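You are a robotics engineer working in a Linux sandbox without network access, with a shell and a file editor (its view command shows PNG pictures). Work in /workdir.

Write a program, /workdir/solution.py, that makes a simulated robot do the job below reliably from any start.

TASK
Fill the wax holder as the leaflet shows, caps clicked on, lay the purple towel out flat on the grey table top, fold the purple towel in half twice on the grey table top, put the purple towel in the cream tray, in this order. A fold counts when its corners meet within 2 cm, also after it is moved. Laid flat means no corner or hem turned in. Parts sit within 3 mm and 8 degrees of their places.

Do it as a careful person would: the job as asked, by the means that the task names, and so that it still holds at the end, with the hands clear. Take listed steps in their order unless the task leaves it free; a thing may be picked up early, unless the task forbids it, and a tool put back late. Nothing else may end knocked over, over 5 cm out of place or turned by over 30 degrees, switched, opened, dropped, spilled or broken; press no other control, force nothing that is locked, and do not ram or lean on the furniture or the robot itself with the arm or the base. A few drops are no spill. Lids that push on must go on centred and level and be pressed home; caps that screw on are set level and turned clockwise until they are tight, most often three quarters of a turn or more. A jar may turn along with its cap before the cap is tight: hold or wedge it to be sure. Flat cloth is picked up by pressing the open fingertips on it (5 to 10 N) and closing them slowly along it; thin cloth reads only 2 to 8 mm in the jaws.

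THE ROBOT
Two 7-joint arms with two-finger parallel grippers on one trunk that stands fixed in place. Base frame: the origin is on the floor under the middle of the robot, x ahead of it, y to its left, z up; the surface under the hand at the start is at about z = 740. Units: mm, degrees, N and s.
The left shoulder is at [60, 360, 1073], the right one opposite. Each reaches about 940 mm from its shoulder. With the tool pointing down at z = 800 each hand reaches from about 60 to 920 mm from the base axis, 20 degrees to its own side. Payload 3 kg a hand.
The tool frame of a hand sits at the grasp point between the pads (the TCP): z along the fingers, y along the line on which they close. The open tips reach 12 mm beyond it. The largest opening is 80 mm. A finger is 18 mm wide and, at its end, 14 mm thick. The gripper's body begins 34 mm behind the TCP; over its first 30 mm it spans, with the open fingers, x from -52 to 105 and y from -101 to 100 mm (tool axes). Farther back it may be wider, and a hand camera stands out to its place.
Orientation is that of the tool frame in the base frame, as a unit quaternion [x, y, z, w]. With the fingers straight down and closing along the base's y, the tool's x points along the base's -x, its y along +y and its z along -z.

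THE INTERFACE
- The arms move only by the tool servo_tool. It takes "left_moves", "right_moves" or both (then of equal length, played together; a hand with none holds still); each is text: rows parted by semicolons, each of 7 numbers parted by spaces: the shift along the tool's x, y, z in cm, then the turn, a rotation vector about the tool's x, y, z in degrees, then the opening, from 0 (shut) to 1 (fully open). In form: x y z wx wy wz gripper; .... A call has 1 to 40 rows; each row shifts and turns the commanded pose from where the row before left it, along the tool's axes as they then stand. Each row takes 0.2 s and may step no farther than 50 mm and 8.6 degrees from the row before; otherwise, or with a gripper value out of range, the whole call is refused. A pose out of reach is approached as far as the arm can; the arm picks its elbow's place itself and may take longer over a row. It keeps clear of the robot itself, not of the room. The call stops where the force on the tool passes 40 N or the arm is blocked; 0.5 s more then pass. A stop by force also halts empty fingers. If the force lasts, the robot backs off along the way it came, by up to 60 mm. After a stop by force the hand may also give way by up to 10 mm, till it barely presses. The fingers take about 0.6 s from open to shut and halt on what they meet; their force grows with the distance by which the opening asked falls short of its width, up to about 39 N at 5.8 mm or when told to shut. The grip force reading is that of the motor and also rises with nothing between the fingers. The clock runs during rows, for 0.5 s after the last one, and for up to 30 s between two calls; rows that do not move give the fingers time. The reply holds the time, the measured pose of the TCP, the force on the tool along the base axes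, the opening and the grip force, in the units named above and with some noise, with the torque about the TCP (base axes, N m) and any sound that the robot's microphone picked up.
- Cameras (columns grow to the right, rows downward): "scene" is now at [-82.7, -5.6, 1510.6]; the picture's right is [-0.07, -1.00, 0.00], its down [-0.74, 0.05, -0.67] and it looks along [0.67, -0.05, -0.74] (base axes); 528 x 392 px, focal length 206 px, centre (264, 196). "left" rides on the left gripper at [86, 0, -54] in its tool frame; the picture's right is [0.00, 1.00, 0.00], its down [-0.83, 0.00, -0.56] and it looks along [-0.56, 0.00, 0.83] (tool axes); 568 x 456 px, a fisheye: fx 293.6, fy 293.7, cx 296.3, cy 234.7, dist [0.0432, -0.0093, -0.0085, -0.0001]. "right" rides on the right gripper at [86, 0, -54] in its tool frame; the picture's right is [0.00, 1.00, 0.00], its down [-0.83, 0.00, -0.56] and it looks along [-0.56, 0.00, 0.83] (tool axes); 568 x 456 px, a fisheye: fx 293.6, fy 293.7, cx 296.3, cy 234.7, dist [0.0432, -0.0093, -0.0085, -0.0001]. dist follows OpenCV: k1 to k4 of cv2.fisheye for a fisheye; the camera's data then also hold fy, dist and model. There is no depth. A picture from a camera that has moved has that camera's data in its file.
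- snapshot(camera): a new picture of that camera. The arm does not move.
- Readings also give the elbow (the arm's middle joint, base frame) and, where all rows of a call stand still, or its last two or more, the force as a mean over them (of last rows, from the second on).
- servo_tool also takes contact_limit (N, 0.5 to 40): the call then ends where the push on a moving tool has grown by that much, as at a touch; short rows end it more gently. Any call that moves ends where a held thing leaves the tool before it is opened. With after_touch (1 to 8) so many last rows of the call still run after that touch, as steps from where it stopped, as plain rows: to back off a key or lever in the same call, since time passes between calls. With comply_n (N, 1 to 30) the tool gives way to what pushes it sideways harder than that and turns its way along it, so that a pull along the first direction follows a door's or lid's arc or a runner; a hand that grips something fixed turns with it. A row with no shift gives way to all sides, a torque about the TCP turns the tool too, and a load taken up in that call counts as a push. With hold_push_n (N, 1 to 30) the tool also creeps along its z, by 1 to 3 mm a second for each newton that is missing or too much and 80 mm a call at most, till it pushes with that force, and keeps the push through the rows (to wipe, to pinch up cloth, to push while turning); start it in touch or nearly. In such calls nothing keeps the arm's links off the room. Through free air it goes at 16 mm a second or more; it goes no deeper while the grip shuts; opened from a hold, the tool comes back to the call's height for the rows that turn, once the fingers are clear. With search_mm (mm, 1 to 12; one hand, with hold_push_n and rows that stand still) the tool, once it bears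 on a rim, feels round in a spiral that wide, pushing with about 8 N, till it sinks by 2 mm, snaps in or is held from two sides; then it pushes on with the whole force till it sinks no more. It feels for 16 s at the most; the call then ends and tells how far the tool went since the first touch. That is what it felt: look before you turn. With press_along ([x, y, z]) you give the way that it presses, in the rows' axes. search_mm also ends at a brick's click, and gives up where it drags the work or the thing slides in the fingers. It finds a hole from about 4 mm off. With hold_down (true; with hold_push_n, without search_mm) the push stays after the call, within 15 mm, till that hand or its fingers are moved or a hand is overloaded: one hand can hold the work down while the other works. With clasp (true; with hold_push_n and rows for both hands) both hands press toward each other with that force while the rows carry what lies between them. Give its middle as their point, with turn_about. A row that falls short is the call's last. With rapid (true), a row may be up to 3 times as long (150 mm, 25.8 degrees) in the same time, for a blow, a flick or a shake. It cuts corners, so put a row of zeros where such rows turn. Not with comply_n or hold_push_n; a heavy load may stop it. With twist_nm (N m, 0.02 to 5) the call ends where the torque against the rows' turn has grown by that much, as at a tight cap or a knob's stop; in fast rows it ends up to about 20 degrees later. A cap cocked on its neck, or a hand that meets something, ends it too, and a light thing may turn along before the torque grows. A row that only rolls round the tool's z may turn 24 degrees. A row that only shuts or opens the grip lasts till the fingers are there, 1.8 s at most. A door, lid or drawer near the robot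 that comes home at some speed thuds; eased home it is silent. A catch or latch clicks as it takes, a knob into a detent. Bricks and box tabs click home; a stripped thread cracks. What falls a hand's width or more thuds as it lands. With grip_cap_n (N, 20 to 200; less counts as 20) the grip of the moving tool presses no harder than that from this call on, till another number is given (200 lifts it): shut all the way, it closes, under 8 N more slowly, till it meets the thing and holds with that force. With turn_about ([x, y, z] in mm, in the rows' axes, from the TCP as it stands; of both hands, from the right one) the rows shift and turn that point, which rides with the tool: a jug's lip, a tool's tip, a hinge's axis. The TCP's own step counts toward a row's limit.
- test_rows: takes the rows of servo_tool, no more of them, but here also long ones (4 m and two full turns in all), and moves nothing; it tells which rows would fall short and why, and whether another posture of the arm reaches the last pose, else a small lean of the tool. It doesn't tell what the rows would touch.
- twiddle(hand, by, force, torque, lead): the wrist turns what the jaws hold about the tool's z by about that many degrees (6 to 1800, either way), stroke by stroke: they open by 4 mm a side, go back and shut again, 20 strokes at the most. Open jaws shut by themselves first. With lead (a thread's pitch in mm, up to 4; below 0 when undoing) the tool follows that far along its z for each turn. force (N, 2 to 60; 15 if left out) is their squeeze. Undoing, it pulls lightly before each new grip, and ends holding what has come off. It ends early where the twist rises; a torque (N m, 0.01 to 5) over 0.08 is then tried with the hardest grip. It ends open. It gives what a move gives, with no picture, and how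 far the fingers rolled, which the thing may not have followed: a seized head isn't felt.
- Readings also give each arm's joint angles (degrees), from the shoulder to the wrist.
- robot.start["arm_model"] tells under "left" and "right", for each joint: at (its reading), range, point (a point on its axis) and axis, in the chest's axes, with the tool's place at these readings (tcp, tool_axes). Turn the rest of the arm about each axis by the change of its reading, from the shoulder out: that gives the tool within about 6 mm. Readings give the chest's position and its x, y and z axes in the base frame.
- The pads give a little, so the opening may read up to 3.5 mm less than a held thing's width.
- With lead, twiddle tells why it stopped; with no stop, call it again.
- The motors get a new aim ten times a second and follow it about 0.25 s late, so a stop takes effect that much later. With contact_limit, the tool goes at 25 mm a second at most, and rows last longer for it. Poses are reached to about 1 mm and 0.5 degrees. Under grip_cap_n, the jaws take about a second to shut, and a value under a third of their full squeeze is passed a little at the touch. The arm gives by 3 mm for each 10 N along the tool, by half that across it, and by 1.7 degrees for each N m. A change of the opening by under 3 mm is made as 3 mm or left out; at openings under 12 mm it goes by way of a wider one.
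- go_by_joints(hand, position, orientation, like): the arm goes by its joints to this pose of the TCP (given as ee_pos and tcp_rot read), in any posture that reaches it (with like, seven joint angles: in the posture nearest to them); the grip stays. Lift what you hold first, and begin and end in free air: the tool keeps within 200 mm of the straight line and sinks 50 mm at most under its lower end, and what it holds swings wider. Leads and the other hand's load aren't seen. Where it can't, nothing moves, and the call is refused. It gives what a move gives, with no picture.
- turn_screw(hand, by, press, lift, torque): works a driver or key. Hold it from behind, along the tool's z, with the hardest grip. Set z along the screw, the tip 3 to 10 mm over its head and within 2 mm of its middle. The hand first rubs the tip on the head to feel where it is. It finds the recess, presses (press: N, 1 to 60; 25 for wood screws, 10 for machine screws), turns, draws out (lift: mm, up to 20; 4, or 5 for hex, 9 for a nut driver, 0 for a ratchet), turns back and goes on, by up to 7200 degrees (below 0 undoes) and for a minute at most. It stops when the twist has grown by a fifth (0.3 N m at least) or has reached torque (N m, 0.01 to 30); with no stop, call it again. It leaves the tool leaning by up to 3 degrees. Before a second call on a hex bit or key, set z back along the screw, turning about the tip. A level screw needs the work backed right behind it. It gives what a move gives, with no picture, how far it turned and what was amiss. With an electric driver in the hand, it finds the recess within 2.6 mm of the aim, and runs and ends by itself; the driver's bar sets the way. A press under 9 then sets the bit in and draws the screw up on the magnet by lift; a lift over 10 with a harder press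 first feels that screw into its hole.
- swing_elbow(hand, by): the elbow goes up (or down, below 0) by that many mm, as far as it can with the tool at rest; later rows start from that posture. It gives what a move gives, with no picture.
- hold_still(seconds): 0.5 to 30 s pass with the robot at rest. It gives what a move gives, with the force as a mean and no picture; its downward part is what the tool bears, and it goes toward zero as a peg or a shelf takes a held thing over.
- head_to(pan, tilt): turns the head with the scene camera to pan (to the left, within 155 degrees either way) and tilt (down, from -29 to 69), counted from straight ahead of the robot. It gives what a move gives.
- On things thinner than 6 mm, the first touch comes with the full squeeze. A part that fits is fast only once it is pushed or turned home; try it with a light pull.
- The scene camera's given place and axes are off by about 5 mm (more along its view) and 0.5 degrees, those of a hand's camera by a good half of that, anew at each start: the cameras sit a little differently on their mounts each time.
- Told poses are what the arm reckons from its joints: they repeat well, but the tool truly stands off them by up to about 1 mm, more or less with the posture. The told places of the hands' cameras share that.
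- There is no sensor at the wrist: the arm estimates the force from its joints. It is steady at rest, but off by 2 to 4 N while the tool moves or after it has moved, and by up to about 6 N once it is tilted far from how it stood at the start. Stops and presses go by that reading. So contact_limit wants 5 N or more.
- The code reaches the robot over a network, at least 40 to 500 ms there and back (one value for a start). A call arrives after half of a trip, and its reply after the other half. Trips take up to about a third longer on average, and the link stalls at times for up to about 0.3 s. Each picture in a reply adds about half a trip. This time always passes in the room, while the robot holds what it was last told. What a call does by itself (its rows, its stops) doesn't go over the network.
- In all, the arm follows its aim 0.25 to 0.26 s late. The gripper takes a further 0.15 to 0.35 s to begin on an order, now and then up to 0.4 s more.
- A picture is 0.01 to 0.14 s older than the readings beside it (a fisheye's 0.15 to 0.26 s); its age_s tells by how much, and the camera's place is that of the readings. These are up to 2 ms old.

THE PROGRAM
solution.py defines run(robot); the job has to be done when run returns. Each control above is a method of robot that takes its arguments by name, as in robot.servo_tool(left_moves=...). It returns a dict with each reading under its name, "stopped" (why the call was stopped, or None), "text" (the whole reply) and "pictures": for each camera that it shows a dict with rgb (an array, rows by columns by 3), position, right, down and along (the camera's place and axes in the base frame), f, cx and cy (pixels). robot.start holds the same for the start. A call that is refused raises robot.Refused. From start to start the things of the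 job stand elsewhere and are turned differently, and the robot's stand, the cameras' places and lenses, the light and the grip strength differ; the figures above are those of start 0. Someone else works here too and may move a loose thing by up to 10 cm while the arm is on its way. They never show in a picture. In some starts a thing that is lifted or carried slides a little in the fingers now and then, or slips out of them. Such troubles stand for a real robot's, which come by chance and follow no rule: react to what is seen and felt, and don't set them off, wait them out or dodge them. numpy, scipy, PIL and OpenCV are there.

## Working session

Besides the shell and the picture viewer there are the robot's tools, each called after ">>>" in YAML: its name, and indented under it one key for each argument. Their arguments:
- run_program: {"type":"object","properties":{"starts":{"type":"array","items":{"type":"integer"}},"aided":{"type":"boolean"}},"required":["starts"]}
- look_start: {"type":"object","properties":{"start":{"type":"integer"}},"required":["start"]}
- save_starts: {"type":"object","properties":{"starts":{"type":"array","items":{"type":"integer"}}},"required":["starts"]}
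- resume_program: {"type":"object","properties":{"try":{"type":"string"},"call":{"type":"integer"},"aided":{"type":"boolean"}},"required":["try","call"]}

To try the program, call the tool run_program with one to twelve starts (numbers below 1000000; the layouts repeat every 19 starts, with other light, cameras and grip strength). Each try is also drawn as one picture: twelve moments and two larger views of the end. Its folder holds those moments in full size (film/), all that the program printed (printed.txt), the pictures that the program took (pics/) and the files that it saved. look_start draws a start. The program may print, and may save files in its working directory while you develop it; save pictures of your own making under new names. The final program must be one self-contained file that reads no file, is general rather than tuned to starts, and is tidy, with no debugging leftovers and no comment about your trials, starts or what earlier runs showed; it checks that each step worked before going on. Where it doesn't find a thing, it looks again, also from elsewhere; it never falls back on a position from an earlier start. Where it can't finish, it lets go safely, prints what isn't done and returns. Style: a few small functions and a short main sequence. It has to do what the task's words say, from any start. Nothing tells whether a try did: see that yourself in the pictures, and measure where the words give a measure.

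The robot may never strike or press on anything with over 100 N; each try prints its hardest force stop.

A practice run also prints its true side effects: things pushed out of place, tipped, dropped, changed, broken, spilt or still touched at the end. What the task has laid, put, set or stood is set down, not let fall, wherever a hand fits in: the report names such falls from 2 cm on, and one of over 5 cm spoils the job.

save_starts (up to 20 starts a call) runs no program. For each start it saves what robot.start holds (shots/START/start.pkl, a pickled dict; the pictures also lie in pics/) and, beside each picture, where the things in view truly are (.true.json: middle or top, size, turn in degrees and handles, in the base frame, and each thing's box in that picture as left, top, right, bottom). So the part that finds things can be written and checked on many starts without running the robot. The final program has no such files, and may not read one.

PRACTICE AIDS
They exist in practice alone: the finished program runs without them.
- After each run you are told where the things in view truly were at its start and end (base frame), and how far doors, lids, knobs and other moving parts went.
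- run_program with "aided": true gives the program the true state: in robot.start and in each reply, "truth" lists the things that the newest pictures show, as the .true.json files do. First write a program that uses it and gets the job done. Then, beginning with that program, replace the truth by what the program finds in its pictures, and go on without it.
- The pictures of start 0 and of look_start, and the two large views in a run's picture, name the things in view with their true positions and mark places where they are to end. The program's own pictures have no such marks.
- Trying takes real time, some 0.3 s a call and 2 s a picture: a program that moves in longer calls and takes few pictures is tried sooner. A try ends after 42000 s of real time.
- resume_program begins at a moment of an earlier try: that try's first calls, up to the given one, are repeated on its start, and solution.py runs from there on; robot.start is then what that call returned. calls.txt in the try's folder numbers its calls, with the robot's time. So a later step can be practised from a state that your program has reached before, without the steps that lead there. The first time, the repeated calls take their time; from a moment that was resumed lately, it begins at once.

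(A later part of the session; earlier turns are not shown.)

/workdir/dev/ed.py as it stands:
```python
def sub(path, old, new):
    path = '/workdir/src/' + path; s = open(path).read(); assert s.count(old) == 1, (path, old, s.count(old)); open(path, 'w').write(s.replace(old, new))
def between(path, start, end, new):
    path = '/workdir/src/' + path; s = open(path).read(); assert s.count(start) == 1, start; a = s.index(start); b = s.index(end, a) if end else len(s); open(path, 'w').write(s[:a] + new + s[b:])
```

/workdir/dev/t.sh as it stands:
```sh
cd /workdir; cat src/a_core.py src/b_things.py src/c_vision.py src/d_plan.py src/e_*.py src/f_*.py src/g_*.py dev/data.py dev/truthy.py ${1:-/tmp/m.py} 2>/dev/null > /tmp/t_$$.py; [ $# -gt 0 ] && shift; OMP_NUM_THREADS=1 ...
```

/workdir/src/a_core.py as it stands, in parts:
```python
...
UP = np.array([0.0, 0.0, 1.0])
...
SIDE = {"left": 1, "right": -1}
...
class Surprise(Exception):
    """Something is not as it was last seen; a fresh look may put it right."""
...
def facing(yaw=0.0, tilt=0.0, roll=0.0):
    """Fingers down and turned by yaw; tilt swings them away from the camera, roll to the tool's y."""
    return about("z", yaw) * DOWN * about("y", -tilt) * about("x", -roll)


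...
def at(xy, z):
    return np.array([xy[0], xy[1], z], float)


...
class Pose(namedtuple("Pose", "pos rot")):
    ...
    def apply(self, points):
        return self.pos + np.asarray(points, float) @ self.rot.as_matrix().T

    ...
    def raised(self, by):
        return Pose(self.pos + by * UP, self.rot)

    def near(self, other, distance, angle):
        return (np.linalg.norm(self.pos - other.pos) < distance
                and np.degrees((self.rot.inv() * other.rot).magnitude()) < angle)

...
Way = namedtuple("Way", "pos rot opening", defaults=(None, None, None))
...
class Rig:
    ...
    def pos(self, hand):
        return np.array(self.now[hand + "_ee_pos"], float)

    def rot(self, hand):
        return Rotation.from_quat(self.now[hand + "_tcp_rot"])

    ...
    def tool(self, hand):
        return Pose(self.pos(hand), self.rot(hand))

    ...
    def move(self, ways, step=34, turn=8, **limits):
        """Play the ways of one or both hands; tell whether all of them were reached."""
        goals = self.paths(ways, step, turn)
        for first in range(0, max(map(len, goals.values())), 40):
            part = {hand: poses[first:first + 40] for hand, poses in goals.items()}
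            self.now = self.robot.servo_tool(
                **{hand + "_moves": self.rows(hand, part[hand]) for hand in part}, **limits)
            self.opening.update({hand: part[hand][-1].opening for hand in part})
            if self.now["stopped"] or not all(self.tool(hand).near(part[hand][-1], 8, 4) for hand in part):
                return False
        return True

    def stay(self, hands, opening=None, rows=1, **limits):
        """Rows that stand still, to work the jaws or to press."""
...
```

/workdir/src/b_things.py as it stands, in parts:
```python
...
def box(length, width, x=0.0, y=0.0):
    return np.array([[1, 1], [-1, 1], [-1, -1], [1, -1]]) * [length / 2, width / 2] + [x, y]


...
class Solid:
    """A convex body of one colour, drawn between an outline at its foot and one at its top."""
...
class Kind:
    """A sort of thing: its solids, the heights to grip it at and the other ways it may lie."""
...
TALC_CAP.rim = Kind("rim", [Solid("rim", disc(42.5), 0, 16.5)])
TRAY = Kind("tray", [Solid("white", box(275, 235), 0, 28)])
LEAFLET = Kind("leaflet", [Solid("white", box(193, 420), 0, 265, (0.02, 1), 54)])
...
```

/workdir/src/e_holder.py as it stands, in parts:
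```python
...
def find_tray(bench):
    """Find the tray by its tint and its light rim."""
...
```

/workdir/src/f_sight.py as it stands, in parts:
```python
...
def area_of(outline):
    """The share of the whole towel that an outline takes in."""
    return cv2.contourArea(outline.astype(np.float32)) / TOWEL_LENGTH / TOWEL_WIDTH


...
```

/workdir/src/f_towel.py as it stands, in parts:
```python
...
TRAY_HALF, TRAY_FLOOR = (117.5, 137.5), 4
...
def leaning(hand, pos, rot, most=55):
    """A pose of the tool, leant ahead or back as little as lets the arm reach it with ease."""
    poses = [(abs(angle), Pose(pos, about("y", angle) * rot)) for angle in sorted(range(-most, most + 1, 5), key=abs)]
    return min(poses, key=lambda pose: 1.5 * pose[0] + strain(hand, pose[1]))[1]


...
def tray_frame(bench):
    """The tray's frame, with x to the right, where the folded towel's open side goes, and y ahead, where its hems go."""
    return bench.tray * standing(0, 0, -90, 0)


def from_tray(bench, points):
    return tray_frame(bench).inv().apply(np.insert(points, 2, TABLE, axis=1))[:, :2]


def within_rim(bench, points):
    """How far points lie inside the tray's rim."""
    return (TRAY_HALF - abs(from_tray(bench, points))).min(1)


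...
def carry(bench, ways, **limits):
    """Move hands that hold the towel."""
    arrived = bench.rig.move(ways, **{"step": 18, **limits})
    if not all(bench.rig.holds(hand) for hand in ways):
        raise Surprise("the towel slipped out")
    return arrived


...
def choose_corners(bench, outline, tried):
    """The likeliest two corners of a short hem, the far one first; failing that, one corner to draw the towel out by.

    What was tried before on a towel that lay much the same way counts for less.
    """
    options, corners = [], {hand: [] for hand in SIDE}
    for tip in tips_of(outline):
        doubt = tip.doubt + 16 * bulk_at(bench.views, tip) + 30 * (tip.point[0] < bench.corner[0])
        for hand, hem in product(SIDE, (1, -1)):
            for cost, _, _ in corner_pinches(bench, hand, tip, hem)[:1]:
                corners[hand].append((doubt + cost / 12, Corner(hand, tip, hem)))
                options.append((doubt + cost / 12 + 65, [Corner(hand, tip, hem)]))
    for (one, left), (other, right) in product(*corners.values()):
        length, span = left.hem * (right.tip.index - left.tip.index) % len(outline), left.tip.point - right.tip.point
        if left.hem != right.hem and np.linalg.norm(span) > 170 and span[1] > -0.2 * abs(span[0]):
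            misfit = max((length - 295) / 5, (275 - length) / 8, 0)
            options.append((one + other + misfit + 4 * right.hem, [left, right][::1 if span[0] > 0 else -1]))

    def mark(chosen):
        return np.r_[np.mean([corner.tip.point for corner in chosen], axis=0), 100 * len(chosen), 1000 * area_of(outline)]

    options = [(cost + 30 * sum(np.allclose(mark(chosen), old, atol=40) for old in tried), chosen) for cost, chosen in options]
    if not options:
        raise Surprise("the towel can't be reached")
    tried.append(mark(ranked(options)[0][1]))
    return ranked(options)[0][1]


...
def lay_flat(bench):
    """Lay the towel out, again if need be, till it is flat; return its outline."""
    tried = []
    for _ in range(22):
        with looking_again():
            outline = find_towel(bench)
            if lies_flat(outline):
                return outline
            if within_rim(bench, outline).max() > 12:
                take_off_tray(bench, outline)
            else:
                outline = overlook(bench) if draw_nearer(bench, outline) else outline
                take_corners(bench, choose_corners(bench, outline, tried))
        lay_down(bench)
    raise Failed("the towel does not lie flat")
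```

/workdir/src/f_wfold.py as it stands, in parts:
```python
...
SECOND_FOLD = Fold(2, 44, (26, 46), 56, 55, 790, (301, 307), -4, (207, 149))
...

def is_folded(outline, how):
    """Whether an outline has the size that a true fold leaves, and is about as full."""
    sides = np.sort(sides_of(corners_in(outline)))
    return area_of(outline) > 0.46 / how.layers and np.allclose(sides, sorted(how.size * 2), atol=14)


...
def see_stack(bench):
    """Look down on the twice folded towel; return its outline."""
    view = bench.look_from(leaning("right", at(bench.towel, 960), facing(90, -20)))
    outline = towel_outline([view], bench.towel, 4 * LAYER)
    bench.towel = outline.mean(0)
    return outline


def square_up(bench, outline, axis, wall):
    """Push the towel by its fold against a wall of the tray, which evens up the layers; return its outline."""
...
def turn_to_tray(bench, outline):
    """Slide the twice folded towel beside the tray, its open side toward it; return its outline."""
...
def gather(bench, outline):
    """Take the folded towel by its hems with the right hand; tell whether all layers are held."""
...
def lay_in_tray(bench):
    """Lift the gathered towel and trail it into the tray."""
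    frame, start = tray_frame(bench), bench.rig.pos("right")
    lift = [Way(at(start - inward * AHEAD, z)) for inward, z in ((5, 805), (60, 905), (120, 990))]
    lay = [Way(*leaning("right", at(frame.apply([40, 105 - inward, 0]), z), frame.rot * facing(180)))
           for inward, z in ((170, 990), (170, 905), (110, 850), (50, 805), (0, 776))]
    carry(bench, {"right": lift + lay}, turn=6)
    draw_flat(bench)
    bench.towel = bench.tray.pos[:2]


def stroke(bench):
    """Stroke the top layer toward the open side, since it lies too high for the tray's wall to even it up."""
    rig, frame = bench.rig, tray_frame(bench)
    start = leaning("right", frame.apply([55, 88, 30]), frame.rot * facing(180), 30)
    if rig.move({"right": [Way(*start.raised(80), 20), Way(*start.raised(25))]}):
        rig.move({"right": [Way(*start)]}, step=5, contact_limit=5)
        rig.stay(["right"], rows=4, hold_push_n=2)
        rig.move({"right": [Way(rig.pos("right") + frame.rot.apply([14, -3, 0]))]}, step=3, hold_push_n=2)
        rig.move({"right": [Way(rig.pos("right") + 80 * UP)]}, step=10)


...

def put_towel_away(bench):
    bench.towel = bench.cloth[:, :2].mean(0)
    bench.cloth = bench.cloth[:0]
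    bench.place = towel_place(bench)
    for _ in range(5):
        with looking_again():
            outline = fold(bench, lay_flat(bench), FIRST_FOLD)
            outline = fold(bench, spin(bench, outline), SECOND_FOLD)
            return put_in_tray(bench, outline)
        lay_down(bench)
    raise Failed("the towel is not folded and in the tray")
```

```bash
cd /workdir && PYTHONPATH=dev python3 - <<'E'
from ed import *
sub('a_core.py','''        for first in range(0, max(map(len, goals.values())), 40):
            part = {hand: poses[first:first + 40] for hand, poses in goals.items()}
''','''        for first in range(0, max(map(len, goals.values())), 39):
            part = {hand: poses[max(0, first - 1):first + 39] for hand, poses in goals.items()}
''')
sub('a_core.py','''.near(part[hand][-1], 8, 4) for hand in part):
                return False
        return True
''','''.near(part[hand][-1], 20, 8) for hand in part):
                return False
        return all(self.tool(hand).near(goals[hand][-1], 8, 4) for hand in goals)
''')
sub('b_things.py','''TRAY = Kind("tray", [Solid("white", box(275, 235), 0, 28)])''','''TRAY = Kind("tray", [Solid("white", box(275, 235), 0, 28), Solid(None, box(255, 215), 0, 28), Solid(None, box(235, 195), 0, 28)])''')
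sub('f_towel.py','''    What was tried before on a towel that lay much the same way counts for less.
    """
    options, corners = [], {hand: [] for hand in SIDE}
''','''    What was tried before on a towel that lay much the same way counts for less.
    The better the towel is spread, the more is lost by any other hold than a short hem.
    """
    options, corners, stake = [], {hand: [] for hand in SIDE}, 1 + 12 * max(0, area_of(outline) - 0.84)
''')
sub('f_towel.py','cost / 12 + 65, [','cost / 12 + 65 * stake, [')
sub('f_towel.py','misfit = max((length - 295) / 5, ','misfit = max((length - 295) / 5 * stake, ')
sub('f_towel.py','range(22)','range(40)')
between('f_wfold.py','def stroke(bench):','def put_towel_away','''def stroke(bench, outline):
    """Stroke the top layer toward the open side, since it lies too high for the tray's wall to even it up."""
    rig, frame = bench.rig, tray_frame(bench)
    spot = frame.apply(at(from_tray(bench, outline).max(0) - [59, 50], 30))
    start = leaning("right", spot, frame.rot * facing(180), 30)
    if rig.move({"right": [Way(*start.raised(80), 20), Way(*start.raised(25))]}):
        rig.move({"right": [Way(*start)]}, step=5, contact_limit=5)
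        rig.stay(["right"], rows=4, hold_push_n=2)
        rig.move({"right": [Way(rig.pos("right") + frame.rot.apply([11, -2, 0]))]}, step=3, hold_push_n=2)
        rig.move({"right": [Way(rig.pos("right") + 80 * UP)]}, step=10)


def still_folded(bench, slack):
    outline = see_stack(bench)
    if not is_folded(outline, SECOND_FOLD, slack):
        raise Surprise("the towel has come unfolded")
    return outline


def even_up(bench, outline, walls):
    """Bring the folded towel's corners together against walls of the tray; return its outline."""
    for axis, wall in walls:
        outline = square_up(bench, outline, axis, wall)
    for _ in walls:
        stroke(bench, outline)
    return still_folded(bench, 30)


def put_in_tray(bench, outline):
    find_tray(bench)
    outline = even_up(bench, turn_to_tray(bench, outline), [(0, -TRAY_HALF[0])])
    for _ in range(3):
        if gather(bench, outline):
            lay_in_tray(bench)
        outline = still_folded(bench, 16)
        if within_rim(bench, outline).min() > -5:
            return even_up(bench, outline, [(axis, TRAY_HALF[axis] - 3) for axis in (1, 0)])
    raise Surprise("the towel is not in the tray")


''')
sub('f_wfold.py','''def is_folded(outline, how):''','''def is_folded(outline, how, slack=14):''')
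sub('f_wfold.py','''    return area_of(outline) > 0.46 / how.layers and np.allclose(sides, sorted(how.size * 2), atol=14)''','''    return area_of(outline) * how.layers > 0.5 - slack / 350 and np.allclose(sides, sorted(how.size * 2), atol=slack)''')
sub('f_wfold.py','''    carry(bench, {"right": lift + lay}, turn=6)
''','''    if not (carry(bench, {"right": lift + lay}, turn=6) or carry(bench, {"right": lay[-1:]})):
        raise Surprise("the towel can't be carried to the tray")
''')
E
grep -n "def put_towel_away" -B4 -A3 src/f_wfold.py; grep -h "^\[\[" runs/115_*/printed.txt | sed 's/.*tray//' | paste - - - | head -40 | tr '\n' ' '; cat dev/ed.py
```

```text
257-            return even_up(bench, outline, [(axis, TRAY_HALF[axis] - 3) for axis in (1, 0)])
258-    raise Surprise("the towel is not in the tray")
259-
260-
261:def put_towel_away(bench):
262-    bench.towel = bench.cloth[:, :2].mean(0)
263-    bench.cloth = bench.cloth[:0]
264-    bench.place = towel_place(bench)
 [4,1]	 [9,0]	 [9,0]  [6,0]	 [11,0]	 [16,0]  [2,0]	 [5,-1]	 [7,-1]  [1,-1]	 [1,-1]	 [3,0]  [2,1]	 [6,1]	 [13,0]  [4,0]	 [10,-1]	 [10,-1]  [4,0]	 [6,0]	 [9,-1]  [5,0]	 [11,-1]	 [16,-1]  [2,0]	 [7,-1]	 [7,-1]  [5,-1]	 [5,-1]	 [6,-1]  [5,-1]	 [9,-2]	 [12,-2]  [4,1]	 [7,0]	 [8,0]  [5,0]	 [7,-1]	 [9,-1]  [3,-1]	 [9,-2]	 [9,-2]  [3,-1]	 [5,-1]	 [7,-1]  [3,-1]	 [9,-2]	 [9,-2]  [6,1]	 [11,0]	 [11,0]  [3,0]	 [9,-1]	 [11,-1]  [2,0]	 [7,0]	 [11,-1]  [5,-1]	 [9,-1]	 [9,-1]  [3,-1]	 [6,-1]	 [6,-1]  [3,0]	 [8,-1]	 [8,-1]  [6,-1]	 [8,-1]	 [8,-1]  [2,1]	 [6,0]	 [10,0]  [6,-2]	 [8,-2]	 [8,-2]  [6,-1]	 [6,-1]	 [6,-1]  [4,-2]	 [8,-1]	 [14,-2]  [6,-1]	 [9,-1]	 [12,-1] def sub(path, old, new):
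    path = '/workdir/src/' + path; s = open(path).read(); assert s.count(old) == 1, (path, old, s.count(old)); open(path, 'w').write(s.replace(old, new))
def between(path, start, end, new):
    path = '/workdir/src/' + path; s = open(path).read(); assert s.count(start) == 1, start; a = s.index(start); b = s.index(end, a) if end else len(s); open(path, 'w').write(s[:a] + new + s[b:])
```

```bash
cd /workdir && wc -l src/*.py && cat dev/t.sh dev/b.sh && cat dev/x26.py && cat dev/tw.py dev/fl.py dev/x5.py
```

```text
  247 src/a_core.py
  122 src/b_things.py
  271 src/c_vision.py
  135 src/d_plan.py
  502 src/e_holder.py
   91 src/f_sight.py
  345 src/f_towel.py
  271 src/f_wfold.py
   30 src/g_main.py
 2014 total
cd /workdir; cat src/a_core.py src/b_things.py src/c_vision.py src/d_plan.py src/e_*.py src/f_*.py src/g_*.py dev/data.py dev/truthy.py ${1:-/tmp/m.py} 2>/dev/null > /tmp/t_$$.py; [ $# -gt 0 ] && shift; OMP_NUM_THREADS=1 OPENBLAS_NUM_THREADS=1 python3 /tmp/t_$$.py "$@"
cd /workdir; cat src/a_core.py src/b_things.py src/c_vision.py src/d_plan.py src/e_*.py src/f_*.py src/g_*.py dev/hook.py dev/truthy.py dev/run1.py "$@" 2>/dev/null > solution.py; python3 -c "import solution"
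def show(bench):
    _ss(bench); t = own()[0]
    if t is None: return
    p = tray_frame(bench).inv().apply(t); p = p[np.argsort(p[:, 2])]
    print(ri(p), 'gap %.0f' % max(np.linalg.norm((a - b)[:2]) for a in p for b in p), 'tray', ri(tray_frame(bench).inv().apply(TRUTH['cream tray'][0]['centre'])[:2]))
_stroke = stroke
def stroke(bench):
    _stroke(bench); show(bench)
def own(rig=None):
    t = [t for t in SPY[0].truth if 'towel' in t['name']]
    return (np.array(t[0]['own_corners']), t[0].get('lies_open')) if t else (None, None)
def ri(a): return str(np.round(np.asarray(a, float)).astype(int).tolist()).replace(' ', '')
_ov = overlook
def overlook(bench, height=4):
    o = _ov(bench, height); c = corners_in(o); t, op = own()
    s = 'OVER d%03d seen %s sides %s area %.3f' % (SPY[0].k, ri(c), ri(sides_of(c)), cv2.contourArea(o.astype(np.float32)) / 409 / 296)
    if t is not None: s += ' own %s open %s' % (ri(t), op)
    if t is not None: s += ' gaps %s' % ri([np.linalg.norm((t[i] - t[j])[:2]) for i in range(4) for j in range(i)])
    LOG(s)
    if LOUD: print(s)
    return o
_hp = hem_poses
def hem_poses(corners, *a):
    t, op = own(); s = '  hem %s own %s' % (ri(corners), None if t is None else ri(t)); LOG(s); return _hp(corners, *a)
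trace('choose_corners', lambda a, r: [(h, '%.0f' % t.doubt, ri(t.point), ri(heading(t.outward)), m) for h, t, m in r])
trace('lies_flat', lambda a, r: r)
for n in ('pinch', 'hang', 'take_corners', 'towel_place', 'draw_nearer'): trace(n, lambda a, r: r)
def resumed(robot, folder=None):
    import glob
    folder = folder or sorted(glob.glob('../*_start%d/state.pkl' % start_no()))[0].split('/')[1]
    SPY.append(Spy(robot)); rig = Rig(SPY[0]); bench = Bench(rig)
    st = pickle.load(open('../%s/state.pkl' % folder, 'rb'))
    P = lambda p: None if p is None else Pose(p[0], Rotation.from_quat(p[1]))
    bench.corner = np.array([st[0], 600.]) if np.ndim(st[0]) == 0 else st[0]
    bench.holder, bench.leaflet, bench.tray = map(P, st[1:4]); rig.mount.update(st[4])
    for p in bench.parts: p.placed = p.snapped = True
    bench.towel = np.array([bench.corner[0] + 190, bench.tray.pos[1] + 340])
    bench.place = towel_place(bench)
    return bench

_rel = release
def release(bench, hands, *a):
    if PICS:
        for h in hands: bench.rig.look(h)
    rig = bench.rig; LOG('REL d%03d %s' % (SPY[0].k, [(ri(rig.pos(h)), rig.width(h)) for h in hands]))
    _rel(bench, hands, *a)
PICS = False

LOUD = False
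_carry = carry
def carry(bench, ways, **k):
    r = _carry(bench, ways, **k)
    if PICS == 2:
        for h in ways: bench.rig.look(h)
    return r
FL = {}
_so = swing_over
def swing_over(bench, starts, far, how, shares):
    rig = bench.rig
    if shares[0][0] < 0.2: FL['start'] = {h: rig.pos(h) for h in SIDE}; FL['w'] = [rig.width(h) for h in SIDE]
    else: FL['seen'] = far.copy(); FL['mid'] = own()[0]
    _so(bench, starts, far, how, shares)
    FL['end'] = {h: rig.pos(h) for h in SIDE}
_fold = fold
def fold(bench, outline, how):
    FL.clear(); FL['pre'] = own()[0]
    try: return _fold(bench, outline, how)
    finally:
        t = own()[0]
        if t is not None and FL.get('mid') is not None:
            pre, mid = FL['pre'], FL['mid']; s = 'F%d w%s' % (how.layers, FL['w'])
            if how.layers == 1:
                far = sorted(np.argsort(-pre[:, 0])[:2], key=lambda i: -pre[i, 1]); near = sorted(np.argsort(pre[:, 0])[:2], key=lambda i: -pre[i, 1])
                FL1[:] = near
                side = unit((mid[far[0]] - mid[far[1]])[:2]); M = np.array([[side[1], -side[0]], side]).T
                for k, h in enumerate(SIDE):
                    f = mid[far[k], :2]
                    s += ' | %s L%.0f seen%s end%s moved%s err%s' % (h[0], ((f - FL['start'][h][:2]) @ M)[0], ri((FL['seen'][k] - f) @ M), ri((FL['end'][h][:2] - f) @ M), ri((t[far[k], :2] - f) @ M), ri((t[near[k]] - t[far[k]])[:2] @ M))
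            else:
                far = np.argsort(-pre[:, 0])[:2]; near = np.argsort(pre[:, 0])[:2]
                ob, ib = sorted(far, key=lambda i: pre[i, 2]); ot, it = sorted(near, key=lambda i: pre[i, 2]); ORDER[:] = [ob, ib, it, ot]
                side = unit(FL['seen'][0] - FL['seen'][1]); M = np.array([[side[1], -side[0]], side]).T; f = mid[ob, :2]
                s += ' pre far%s near%s | L%.0f seen%s mid%s end%s moved%s | %s' % (ri((pre[ib] - pre[ob])[:2] @ M), ri((pre[it] - pre[ot])[:2] @ M), ((f - FL['start']['left'][:2]) @ M)[0], ri((FL['seen'][0] - f) @ M), ri((mid[ib, :2] - f) @ M), ri((FL['end']['left'][:2] - f) @ M), ri((t[ob, :2] - f) @ M), stack(M))
            print(s); LOG(s)
FL1, ORDER = [], []
def stack(M):
    t = own()[0]; o = ORDER or list(np.argsort(t[:, 2]))
    return 'ib,it,ot %s max %.0f' % (ri((t[o[1:]] - t[o[0]])[:, :2] @ M), max(np.linalg.norm((t[i] - t[j])[:2]) for i in range(4) for j in range(i)))
_pit = put_in_tray
def put_in_tray(bench, outline):
    try: return _pit(bench, outline)
    finally:
        if own()[0] is not None:
            s = 'TRAY ' + stack(TRAYM(bench)); print(s); LOG(s)
def TRAYM(bench):
    x = bench.tray.rot.apply([1, 0, 0])[:2] * (1 if bench.tray.pos[0] > 520 else -1); return np.array([[-x[1], x[0]], -x]).T

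_sc = gather
def gather(bench, outline):
    r = _sc(bench, outline); bench.rig.look('right'); c = corners_in(outline); a = ahead_of(c)
    s = 'SCOOP %s w %.1f z %.1f %s' % (r, bench.rig.width('right'), bench.rig.pos('right')[2], '' if own()[0] is None else stack(np.array([a, [-a[1], a[0]]]).T)); print(s); LOG(s)
    return r
_if = is_folded
def is_folded(outline, how):
    r = _if(outline, how); s = ' is_folded %s %s %.3f' % (r, ri(sides_of(corners_in(outline))), area_of(outline)); r or print(s); LOG(s); return r

def TRAYM(bench): return tray_frame(bench).rot.as_matrix()[:2, :2]
def gather(bench, outline):
    r = _sc(bench, outline); s = 'SCOOP %s w %.1f' % (r, bench.rig.width('right')); r or print(s); LOG(s); return r
put_in_tray = _pit
_ss = see_stack
def see_stack(bench):
    import sys; o = _ss(bench); t = own()[0]; f = tray_frame(bench); p = f.inv().apply(np.insert(o, 2, 740, axis=1))[:, :2]
    if t is not None: s = ' %s %s z%s %s%s' % (sys._getframe(1).f_code.co_name[:6], stack(TRAYM(bench)), ri(t[ORDER or slice(None), 2] - t[:, 2].min())[3:-1], ri(p.min(0)), ri(p.max(0))); print(s); LOG(s)
    return o
_ga = gather
def gather(bench, outline):
    print(' gather at call', SPY[0].n); return _ga(bench, outline)
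def dump(bench, name='state.pkl'):
    tp = lambda p: None if p is None else (p.pos, p.rot.as_quat())
    pickle.dump((bench.corner, tp(bench.holder), tp(bench.leaflet), tp(bench.tray), bench.rig.mount, SPY[0].n, SPY[0].k, bench.cloth), open(name, 'wb'))
def stage(name):
    f = globals()[name]
    def g(bench, *a):
        r = f(bench, *a); s = '== %s ok call %d t%.0f' % (name, SPY[0].n, bench.rig.now['time']); print(s); LOG(s); dump(bench); return r
    globals()[name] = g
for n in ('fill_holder', 'lay_flat', 'spin'): stage(n)
_run = run
def run(robot):
    SPY.append(Spy(robot)); _run(SPY[0])
    t, op = own()
    if t is not None: print('END own', ri(t), 'gaps', ri([np.linalg.norm((t[i] - t[j])[:2]) for i in range(4) for j in range(i)]))
```

```bash
cd /workdir && cat src/a_core.py src/b_things.py
```

```text
"""Fill the wax holder, then lay the towel flat, fold it twice and put it in the tray.

Lengths are in mm and angles in degrees, in the robot's base frame.
"""
from collections import namedtuple
from contextlib import contextmanager
from functools import lru_cache
from itertools import product

import cv2
import numpy as np
from scipy import ndimage
from scipy.spatial import cKDTree
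from scipy.spatial.transform import Rotation

TABLE = 740.0
TABLE_SIZE = np.array([730.0, 1380.0])
ABOVE_PARTS = 884.0
HIGH = 1060.0  # the fingers clear all that stands on the table
UP = np.array([0.0, 0.0, 1.0])
DOWN = Rotation.from_quat([0, 1, 0, 0])
SIDE = {"left": 1, "right": -1}
OTHER = {"left": "right", "right": "left"}
SHOULDER = {hand: np.array([60.0, 360.0 * side, 1073.0]) for hand, side in SIDE.items()}
PLAIN_POSTURE = [0, 0, 0, 130, 0, 55, 0]
WRIST_RADIUS = 78.0
LEAST_REACH = 222.0  # from the shoulder to the wrist, with the elbow all but fully bent


class Failed(Exception):
    """A step that could not be done."""


class Surprise(Exception):
    """Something is not as it was last seen; a fresh look may put it right."""


@contextmanager
def looking_again():
    """Give up the steps in hand at a surprise, and say why."""
    try:
        yield
    except Surprise as surprise:
        print("looking again:", surprise)


# ---------------------------------------------------------------- geometry

def about(axis, angle):
    return Rotation.from_euler(axis, angle, degrees=True)


def facing(yaw=0.0, tilt=0.0, roll=0.0):
    """Fingers down and turned by yaw; tilt swings them away from the camera, roll to the tool's y."""
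    return about("z", yaw) * DOWN * about("y", -tilt) * about("x", -roll)


def unit(v):
    return np.asarray(v, float) / (np.linalg.norm(v) + 1e-12)


def at(xy, z):
    return np.array([xy[0], xy[1], z], float)


def heading(v):
    return np.degrees(np.arctan2(v[1], v[0]))


def wrap(angle, period=360.0):
    return (angle + period / 2) % period - period / 2


class Pose(namedtuple("Pose", "pos rot")):
    """A frame: where its origin is and how it is turned."""

    def __mul__(self, other):
        return Pose(self.apply(other.pos), self.rot * other.rot)

    def apply(self, points):
        return self.pos + np.asarray(points, float) @ self.rot.as_matrix().T

    def inv(self):
        return Pose(-self.rot.inv().apply(self.pos), self.rot.inv())

    def raised(self, by):
        return Pose(self.pos + by * UP, self.rot)

    def near(self, other, distance, angle):
        return (np.linalg.norm(self.pos - other.pos) < distance
                and np.degrees((self.rot.inv() * other.rot).magnitude()) < angle)

    def tilt(self):
        return np.degrees(np.arccos(np.clip(self.rot.apply(UP)[2], -1, 1)))


def standing(x, y, yaw=0.0, z=TABLE):
    return Pose(np.array([x, y, z], float), about("z", yaw))


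def lying(pose):
    return bool(45 < pose.tilt() < 135)


def nudge(change):
    """The frame for a shift in mm and a turn in degrees."""
    return Pose(np.array(change[:3], float), Rotation.from_rotvec(change[3:], degrees=True))


def lean_and_yaw(hand, pos, rot):
    """Split an orientation into a lean and the yaw that lies within the wrist's range."""
    axis = rot.apply(UP)
    lean = np.cross(-UP, axis)
    lean *= np.arctan2(np.linalg.norm(lean), -axis[2]) / (np.linalg.norm(lean) + 1e-12)
    yaw = heading((Rotation.from_rotvec(-lean) * rot).apply([-1, 0, 0]))
    middle = heading(pos - SHOULDER[hand]) - 45 * SIDE[hand]
    return lean, middle + wrap(yaw - middle)


# ---------------------------------------------------------------- arms

Way = namedtuple("Way", "pos rot opening", defaults=(None, None, None))


def wrist_of(hand, tool):
    """Where the wrist is for a pose of the tool, counted from the shoulder."""
    axis, offset = tool.rot.apply(UP), tool.pos - SHOULDER[hand]
    return offset - 207 * axis - 88 * unit(np.cross(axis, np.cross(UP, offset)))


def uncramped(hand, way):
    """A way, shifted away from the shoulder if the elbow can't bend enough for it."""
    wrist = wrist_of(hand, way)
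    short = np.sqrt(max(0, LEAST_REACH ** 2 - wrist[2] ** 2)) - np.linalg.norm(wrist[:2])
    return way._replace(pos=way.pos + max(0, short) * unit(at(wrist, 0)))


def path(hand, start, ways, step, turn, least_rows=1):
    """Poses, one for each row, that lead from the start through the ways."""
    poses = [start]
    for way in ways:
        last = poses[-1]
        way = Way(*(old if new is None else new for old, new in zip(last, way)))
        lean, yaw = lean_and_yaw(hand, last.pos, last.rot)
        to_lean, to_yaw = lean_and_yaw(hand, way.pos, way.rot)
        angle = abs(to_yaw - yaw) + np.degrees(np.linalg.norm(to_lean - lean))
        rows = int(np.ceil(max(np.linalg.norm(way.pos - last.pos) / step, angle / turn, least_rows)))
        for s in np.arange(1, rows + 1) / rows:
            rot = Rotation.from_rotvec(lean + s * (to_lean - lean)) * facing(yaw + s * (to_yaw - yaw))
            poses.append(Way(last.pos + s * (way.pos - last.pos), rot, way.opening))
    return poses[1:]


class Rig:
    """The robot, with its latest readings and the corrections for its hand cameras."""

    def __init__(self, robot):
        self.robot = robot
        self.now = robot.start
        self.opening = {hand: self.width(hand) for hand in SIDE}
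        self.mount = {hand: np.zeros(6) for hand in SIDE}

    def pos(self, hand):
        return np.array(self.now[hand + "_ee_pos"], float)

    def rot(self, hand):
        return Rotation.from_quat(self.now[hand + "_tcp_rot"])

    def width(self, hand):
        return self.now[hand + "_grip_width"]

    def holds(self, hand):
        """Whether the jaws were told to shut and have something between them."""
        return self.opening[hand] == 0 and 0.8 < self.width(hand) < 50

    def tool(self, hand):
        return Pose(self.pos(hand), self.rot(hand))

    def heard(self, sound):
        return any(line.startswith("heard") and sound in line for line in self.now["text"].splitlines())

    def wait(self, seconds):
        self.now = self.robot.hold_still(seconds=seconds)

    def look(self, hand):
        self.wait(0.5)
        picture = self.robot.snapshot(camera=hand)["pictures"][hand]
        return View(picture, self.tool(hand), self.width(hand), self.mount[hand])

    def paths(self, ways, step, turn):
        """For each hand the poses that lead through its ways; the hands arrive at each way together."""
        poses = {hand: [Way(*self.tool(hand), self.opening[hand])] for hand in ways}
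        for stops in zip(*ways.values()):
            rows = max(len(path(hand, poses[hand][-1], [stop], step, turn)) for hand, stop in zip(ways, stops))
            for hand, stop in zip(ways, stops):
                poses[hand] += path(hand, poses[hand][-1], [stop], step, turn, rows)
        return {hand: [uncramped(hand, pose) for pose in poses[hand][1:]] for hand in ways}

    def rows(self, hand, poses):
        pos, rot, rows = self.pos(hand), self.rot(hand), []
        for pose in poses:
            shift = rot.inv().apply(pose.pos - pos) / 10
            turn = (rot.inv() * pose.rot).as_rotvec(degrees=True)
            rows.append(" ".join("%.4f" % v for v in (*shift, *turn, np.clip(pose.opening / 80, 0, 1))))
            pos, rot = pose.pos, pose.rot
        return "; ".join(rows)

    def move(self, ways, step=34, turn=8, **limits):
        """Play the ways of one or both hands; tell whether all of them were reached."""
        goals = self.paths(ways, step, turn)
        for first in range(0, max(map(len, goals.values())), 39):
            part = {hand: poses[max(0, first - 1):first + 39] for hand, poses in goals.items()}
            self.now = self.robot.servo_tool(
                **{hand + "_moves": self.rows(hand, part[hand]) for hand in part}, **limits)
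            self.opening.update({hand: part[hand][-1].opening for hand in part})
            if self.now["stopped"] or not all(self.tool(hand).near(part[hand][-1], 20, 8) for hand in part):
                return False
        return all(self.tool(hand).near(goals[hand][-1], 8, 4) for hand in goals)

    def stay(self, hands, opening=None, rows=1, **limits):
        """Rows that stand still, to work the jaws or to press."""
        for hand in hands:
            self.opening[hand] = self.opening[hand] if opening is None else opening
        self.now = self.robot.servo_tool(**{
            hand + "_moves": "; ".join(["0 0 0 0 0 0 %.4f" % min(self.opening[hand] / 80, 1)] * rows)
            for hand in hands}, **limits)
        return not self.now["stopped"]

    def can(self, hand, ways):
        """Whether the arm could follow the ways from its present posture."""
        rows = self.rows(hand, self.paths({hand: ways}, 400, 90)[hand])
        try:
            return "fall short" not in self.robot.test_rows(**{hand + "_moves": rows})["text"]
        except self.robot.Refused:
            return False

    def wound(self, hand, allowed=30):
        """Whether the elbow has wandered far from its plain posture, or the wrist has turned over."""
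        joints = self.now[hand + "_joint angles"]
        return abs(joints[2]) > allowed or abs(joints[4]) > 100

    def unwind(self, hand):
        try:
            self.now = self.robot.go_by_joints(hand=hand, position=self.pos(hand).tolist(), like=PLAIN_POSTURE,
                                               orientation=self.rot(hand).as_quat().tolist())
        except self.robot.Refused:
            pass


# ---------------------------------------------------------------- things

def box(length, width, x=0.0, y=0.0):
    return np.array([[1, 1], [-1, 1], [-1, -1], [1, -1]]) * [length / 2, width / 2] + [x, y]


def disc(diameter, x=0.0, y=0.0):
    angles = np.radians(np.arange(0, 360, 11.25))
    return np.c_[np.cos(angles), np.sin(angles)] * diameter / 2 + [x, y]


def between(start, end, spacing):
    count = int(np.ceil(np.linalg.norm(end - start) / spacing))
    return start + (np.arange(count)[:, None] + 0.5) / count * (end - start)


class Solid:
    """A convex body of one colour, drawn between an outline at its foot and one at its top."""

    def __init__(self, colour, outline, foot, top, taper=(1, 1), lean=0):
        self.colour, self.outline, self.foot, self.top, self.taper = colour, outline, foot, top, taper
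        count, middle = len(outline), outline.mean(0)
        low = np.c_[outline, [foot] * count]
        high = np.c_[middle + (outline - middle) * taper + [lean, 0], [top] * count]
        walls = np.cross(np.roll(low, -1, 0) - low, high - low)
        self.normals = np.r_[walls / np.linalg.norm(walls, axis=1)[:, None], [-UP, UP]]
        self.offsets = (self.normals * np.r_[low, low[:1], high[:1]]).sum(1)
        self.corners = np.r_[low, high]
        edges = [edge for i in range(count) for edge in (
            (low[i - 1], low[i], (i - 1) % count, count), (high[i - 1], high[i], (i - 1) % count, count + 1),
            (low[i], high[i], (i - 1) % count, i))]
        spacing = max(4, np.ptp(outline) / 50)
        marks = [(point, a, b) for start, end, a, b in edges for point in between(start, end, spacing)]
        self.marks = np.array([mark[0] for mark in marks])
        self.faces = np.array([mark[1:] for mark in marks])

    def shifted(self, by):
        return Solid(self.colour, self.outline + by[:2], self.foot + by[2], self.top + by[2], self.taper)

    def depth(self, points):
        """How far the points lie inside."""
        return (self.offsets - points @ self.normals.T).min(-1)

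    def blocks(self, eye, points):
        """Whether the body stands between the eye and each point."""
        rate = (points - eye) @ self.normals.T
        share = (self.offsets - 0.3 - self.normals @ eye) / np.where(abs(rate) < 1e-9, 1e-9, rate)
        return np.where(rate < 0, share, 0).max(1) < np.where(rate > 0, share, 1).min(1).clip(max=1)


class Kind:
    """A sort of thing: its solids, the heights to grip it at and the other ways it may lie."""

    def __init__(self, name, solids, grips=(), falls=()):
        self.name, self.solids, self.grips = name, solids, grips
        self.hollow, self.in_shade = name.endswith("cap"), self
        self.height = max(solid.top for solid in solids)
        self.round = len(solids[0].outline) > 4
        self.spins = range(0, 360, 15 if self.round else 180)
        self.skin = thinned(np.concatenate([np.r_[s.corners, s.marks, faces_of(s)] for s in solids]))
        self.middle = self.height / 2 * UP
        self.rests = [standing(0, 0)] + [self.resting(rot) for rot in falls]

    def resting(self, rot):
        return Pose(at(-rot.apply(self.solids[0].corners.mean(0)), TABLE - rot.apply(self.skin)[:, 2].min()), rot)


def faces_of(solid):
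    """Points spread over the walls of a solid."""
    low, high = np.split(solid.corners, 2)
    rings = [low + s * (high - low) for s in np.linspace(0, 1, int((solid.top - solid.foot) / 14) + 2)]
    return np.concatenate([between(ring[i - 1], ring[i], 14) for ring in rings for i in range(len(ring))])


def thinned(points):
    return points[np.sort(np.unique(np.round(points / 7), axis=0, return_index=True)[1])]


def cartridge(colour):
    solids = [Solid(colour, box(43.4, 22.6), 0.3, 100), Solid("white", box(39.5, 18), 100, 114),
              Solid(colour, box(34, 11), 114, 120, (1, 0.6))]
    return Kind(colour + " cartridge", solids, (93, 99), (ON_FACE, ON_SIDE))


ON_FACE, ON_SIDE, UPSIDE_DOWN = about("x", 90), about("y", 90), about("x", 180)
HOLES = [box(46.4, 25.4, -36, 32), box(46.4, 25.4, 36, 32), disc(36.4, -36, -26), disc(46.4, 36, -26)]
HOLDER = Kind("holder", [Solid("wood", box(148, 124), 0, 34)] + [Solid("dark", hole, 33, 34) for hole in HOLES])
YELLOW, PINK = cartridge("yellow"), cartridge("pink")
TALC = Kind("talc shaker", [Solid("blue", disc(44), 1.5, 70), Solid("white", disc(37.5), 70, 81)], (60, 66, 83), (ON_FACE,))
OIL = Kind("oil bottle", [Solid("green", disc(33.5), 1.5, 64), Solid(None, disc(33.5), 64, 80, (0.5, 0.5)),
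                          Solid("green", disc(20), 80, 96)], (92,), (ON_FACE,))
TALC_CAP = Kind("talc cap", [Solid("blue", disc(44), 0, 16.5)], (14,), (ON_FACE,))
CAP = Kind("cartridge cap", [Solid("white", box(44, 23), 0, 26)], (16, 19), (ON_FACE, ON_SIDE))
CAP.in_shade = Kind("cartridge cap", [Solid("shaded", box(44, 23), 0, 26)])
CAP.rim = Kind("rim", [Solid("rim", box(42.5, 21.5), 0, 26)])
CAP.rim.rests = [CAP.resting(UPSIDE_DOWN)]
TALC_CAP.rim = Kind("rim", [Solid("rim", disc(42.5), 0, 16.5)])
TRAY = Kind("tray", [Solid("white", box(275, 235), 0, 28), Solid(None, box(255, 215), 0, 28), Solid(None, box(235, 195), 0, 28)])
LEAFLET = Kind("leaflet", [Solid("white", box(193, 420), 0, 265, (0.02, 1), 54)])

# The leaflet's steps: each part with its place in the holder's frame.
STEPS = [(YELLOW, (-36, 32, 6)), (PINK, (36, 32, 6)), (TALC, (36, -26, 6)), (OIL, (-36, -26, 6)),
         (TALC_CAP, (36, -26, 76)), (CAP, (-36, 32, 106)), (CAP, (36, 32, 106))]

# The hand as boxes (lowest corner, highest corner) in the tool frame: palm, back, camera, wrist.
BODY = np.array([[[-22, -102, -112], [22, 102, -34]], [[-52, -18, -86], [0, 18, -44]],
                 [[0, -22, -100], [106, 22, -37]], [[-55, -90, -230], [55, 90, -104]]], float)


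def fingers(opening):
    half = opening / 2
    one = np.array([[[-9, half, -6], [9, half + 14, 12]], [[-11, half + 4, -34], [11, half + 27, -6]]])
    return np.concatenate([one, np.sort(one * [1, -1, 1], axis=1)])


def block(low, high):
    return Solid(None, box(*(high - low)[:2], *(high + low)[:2] / 2), low[2], high[2])


HAND = Kind("hand", [block(low - 8, high + 8) for low, high in BODY])
```

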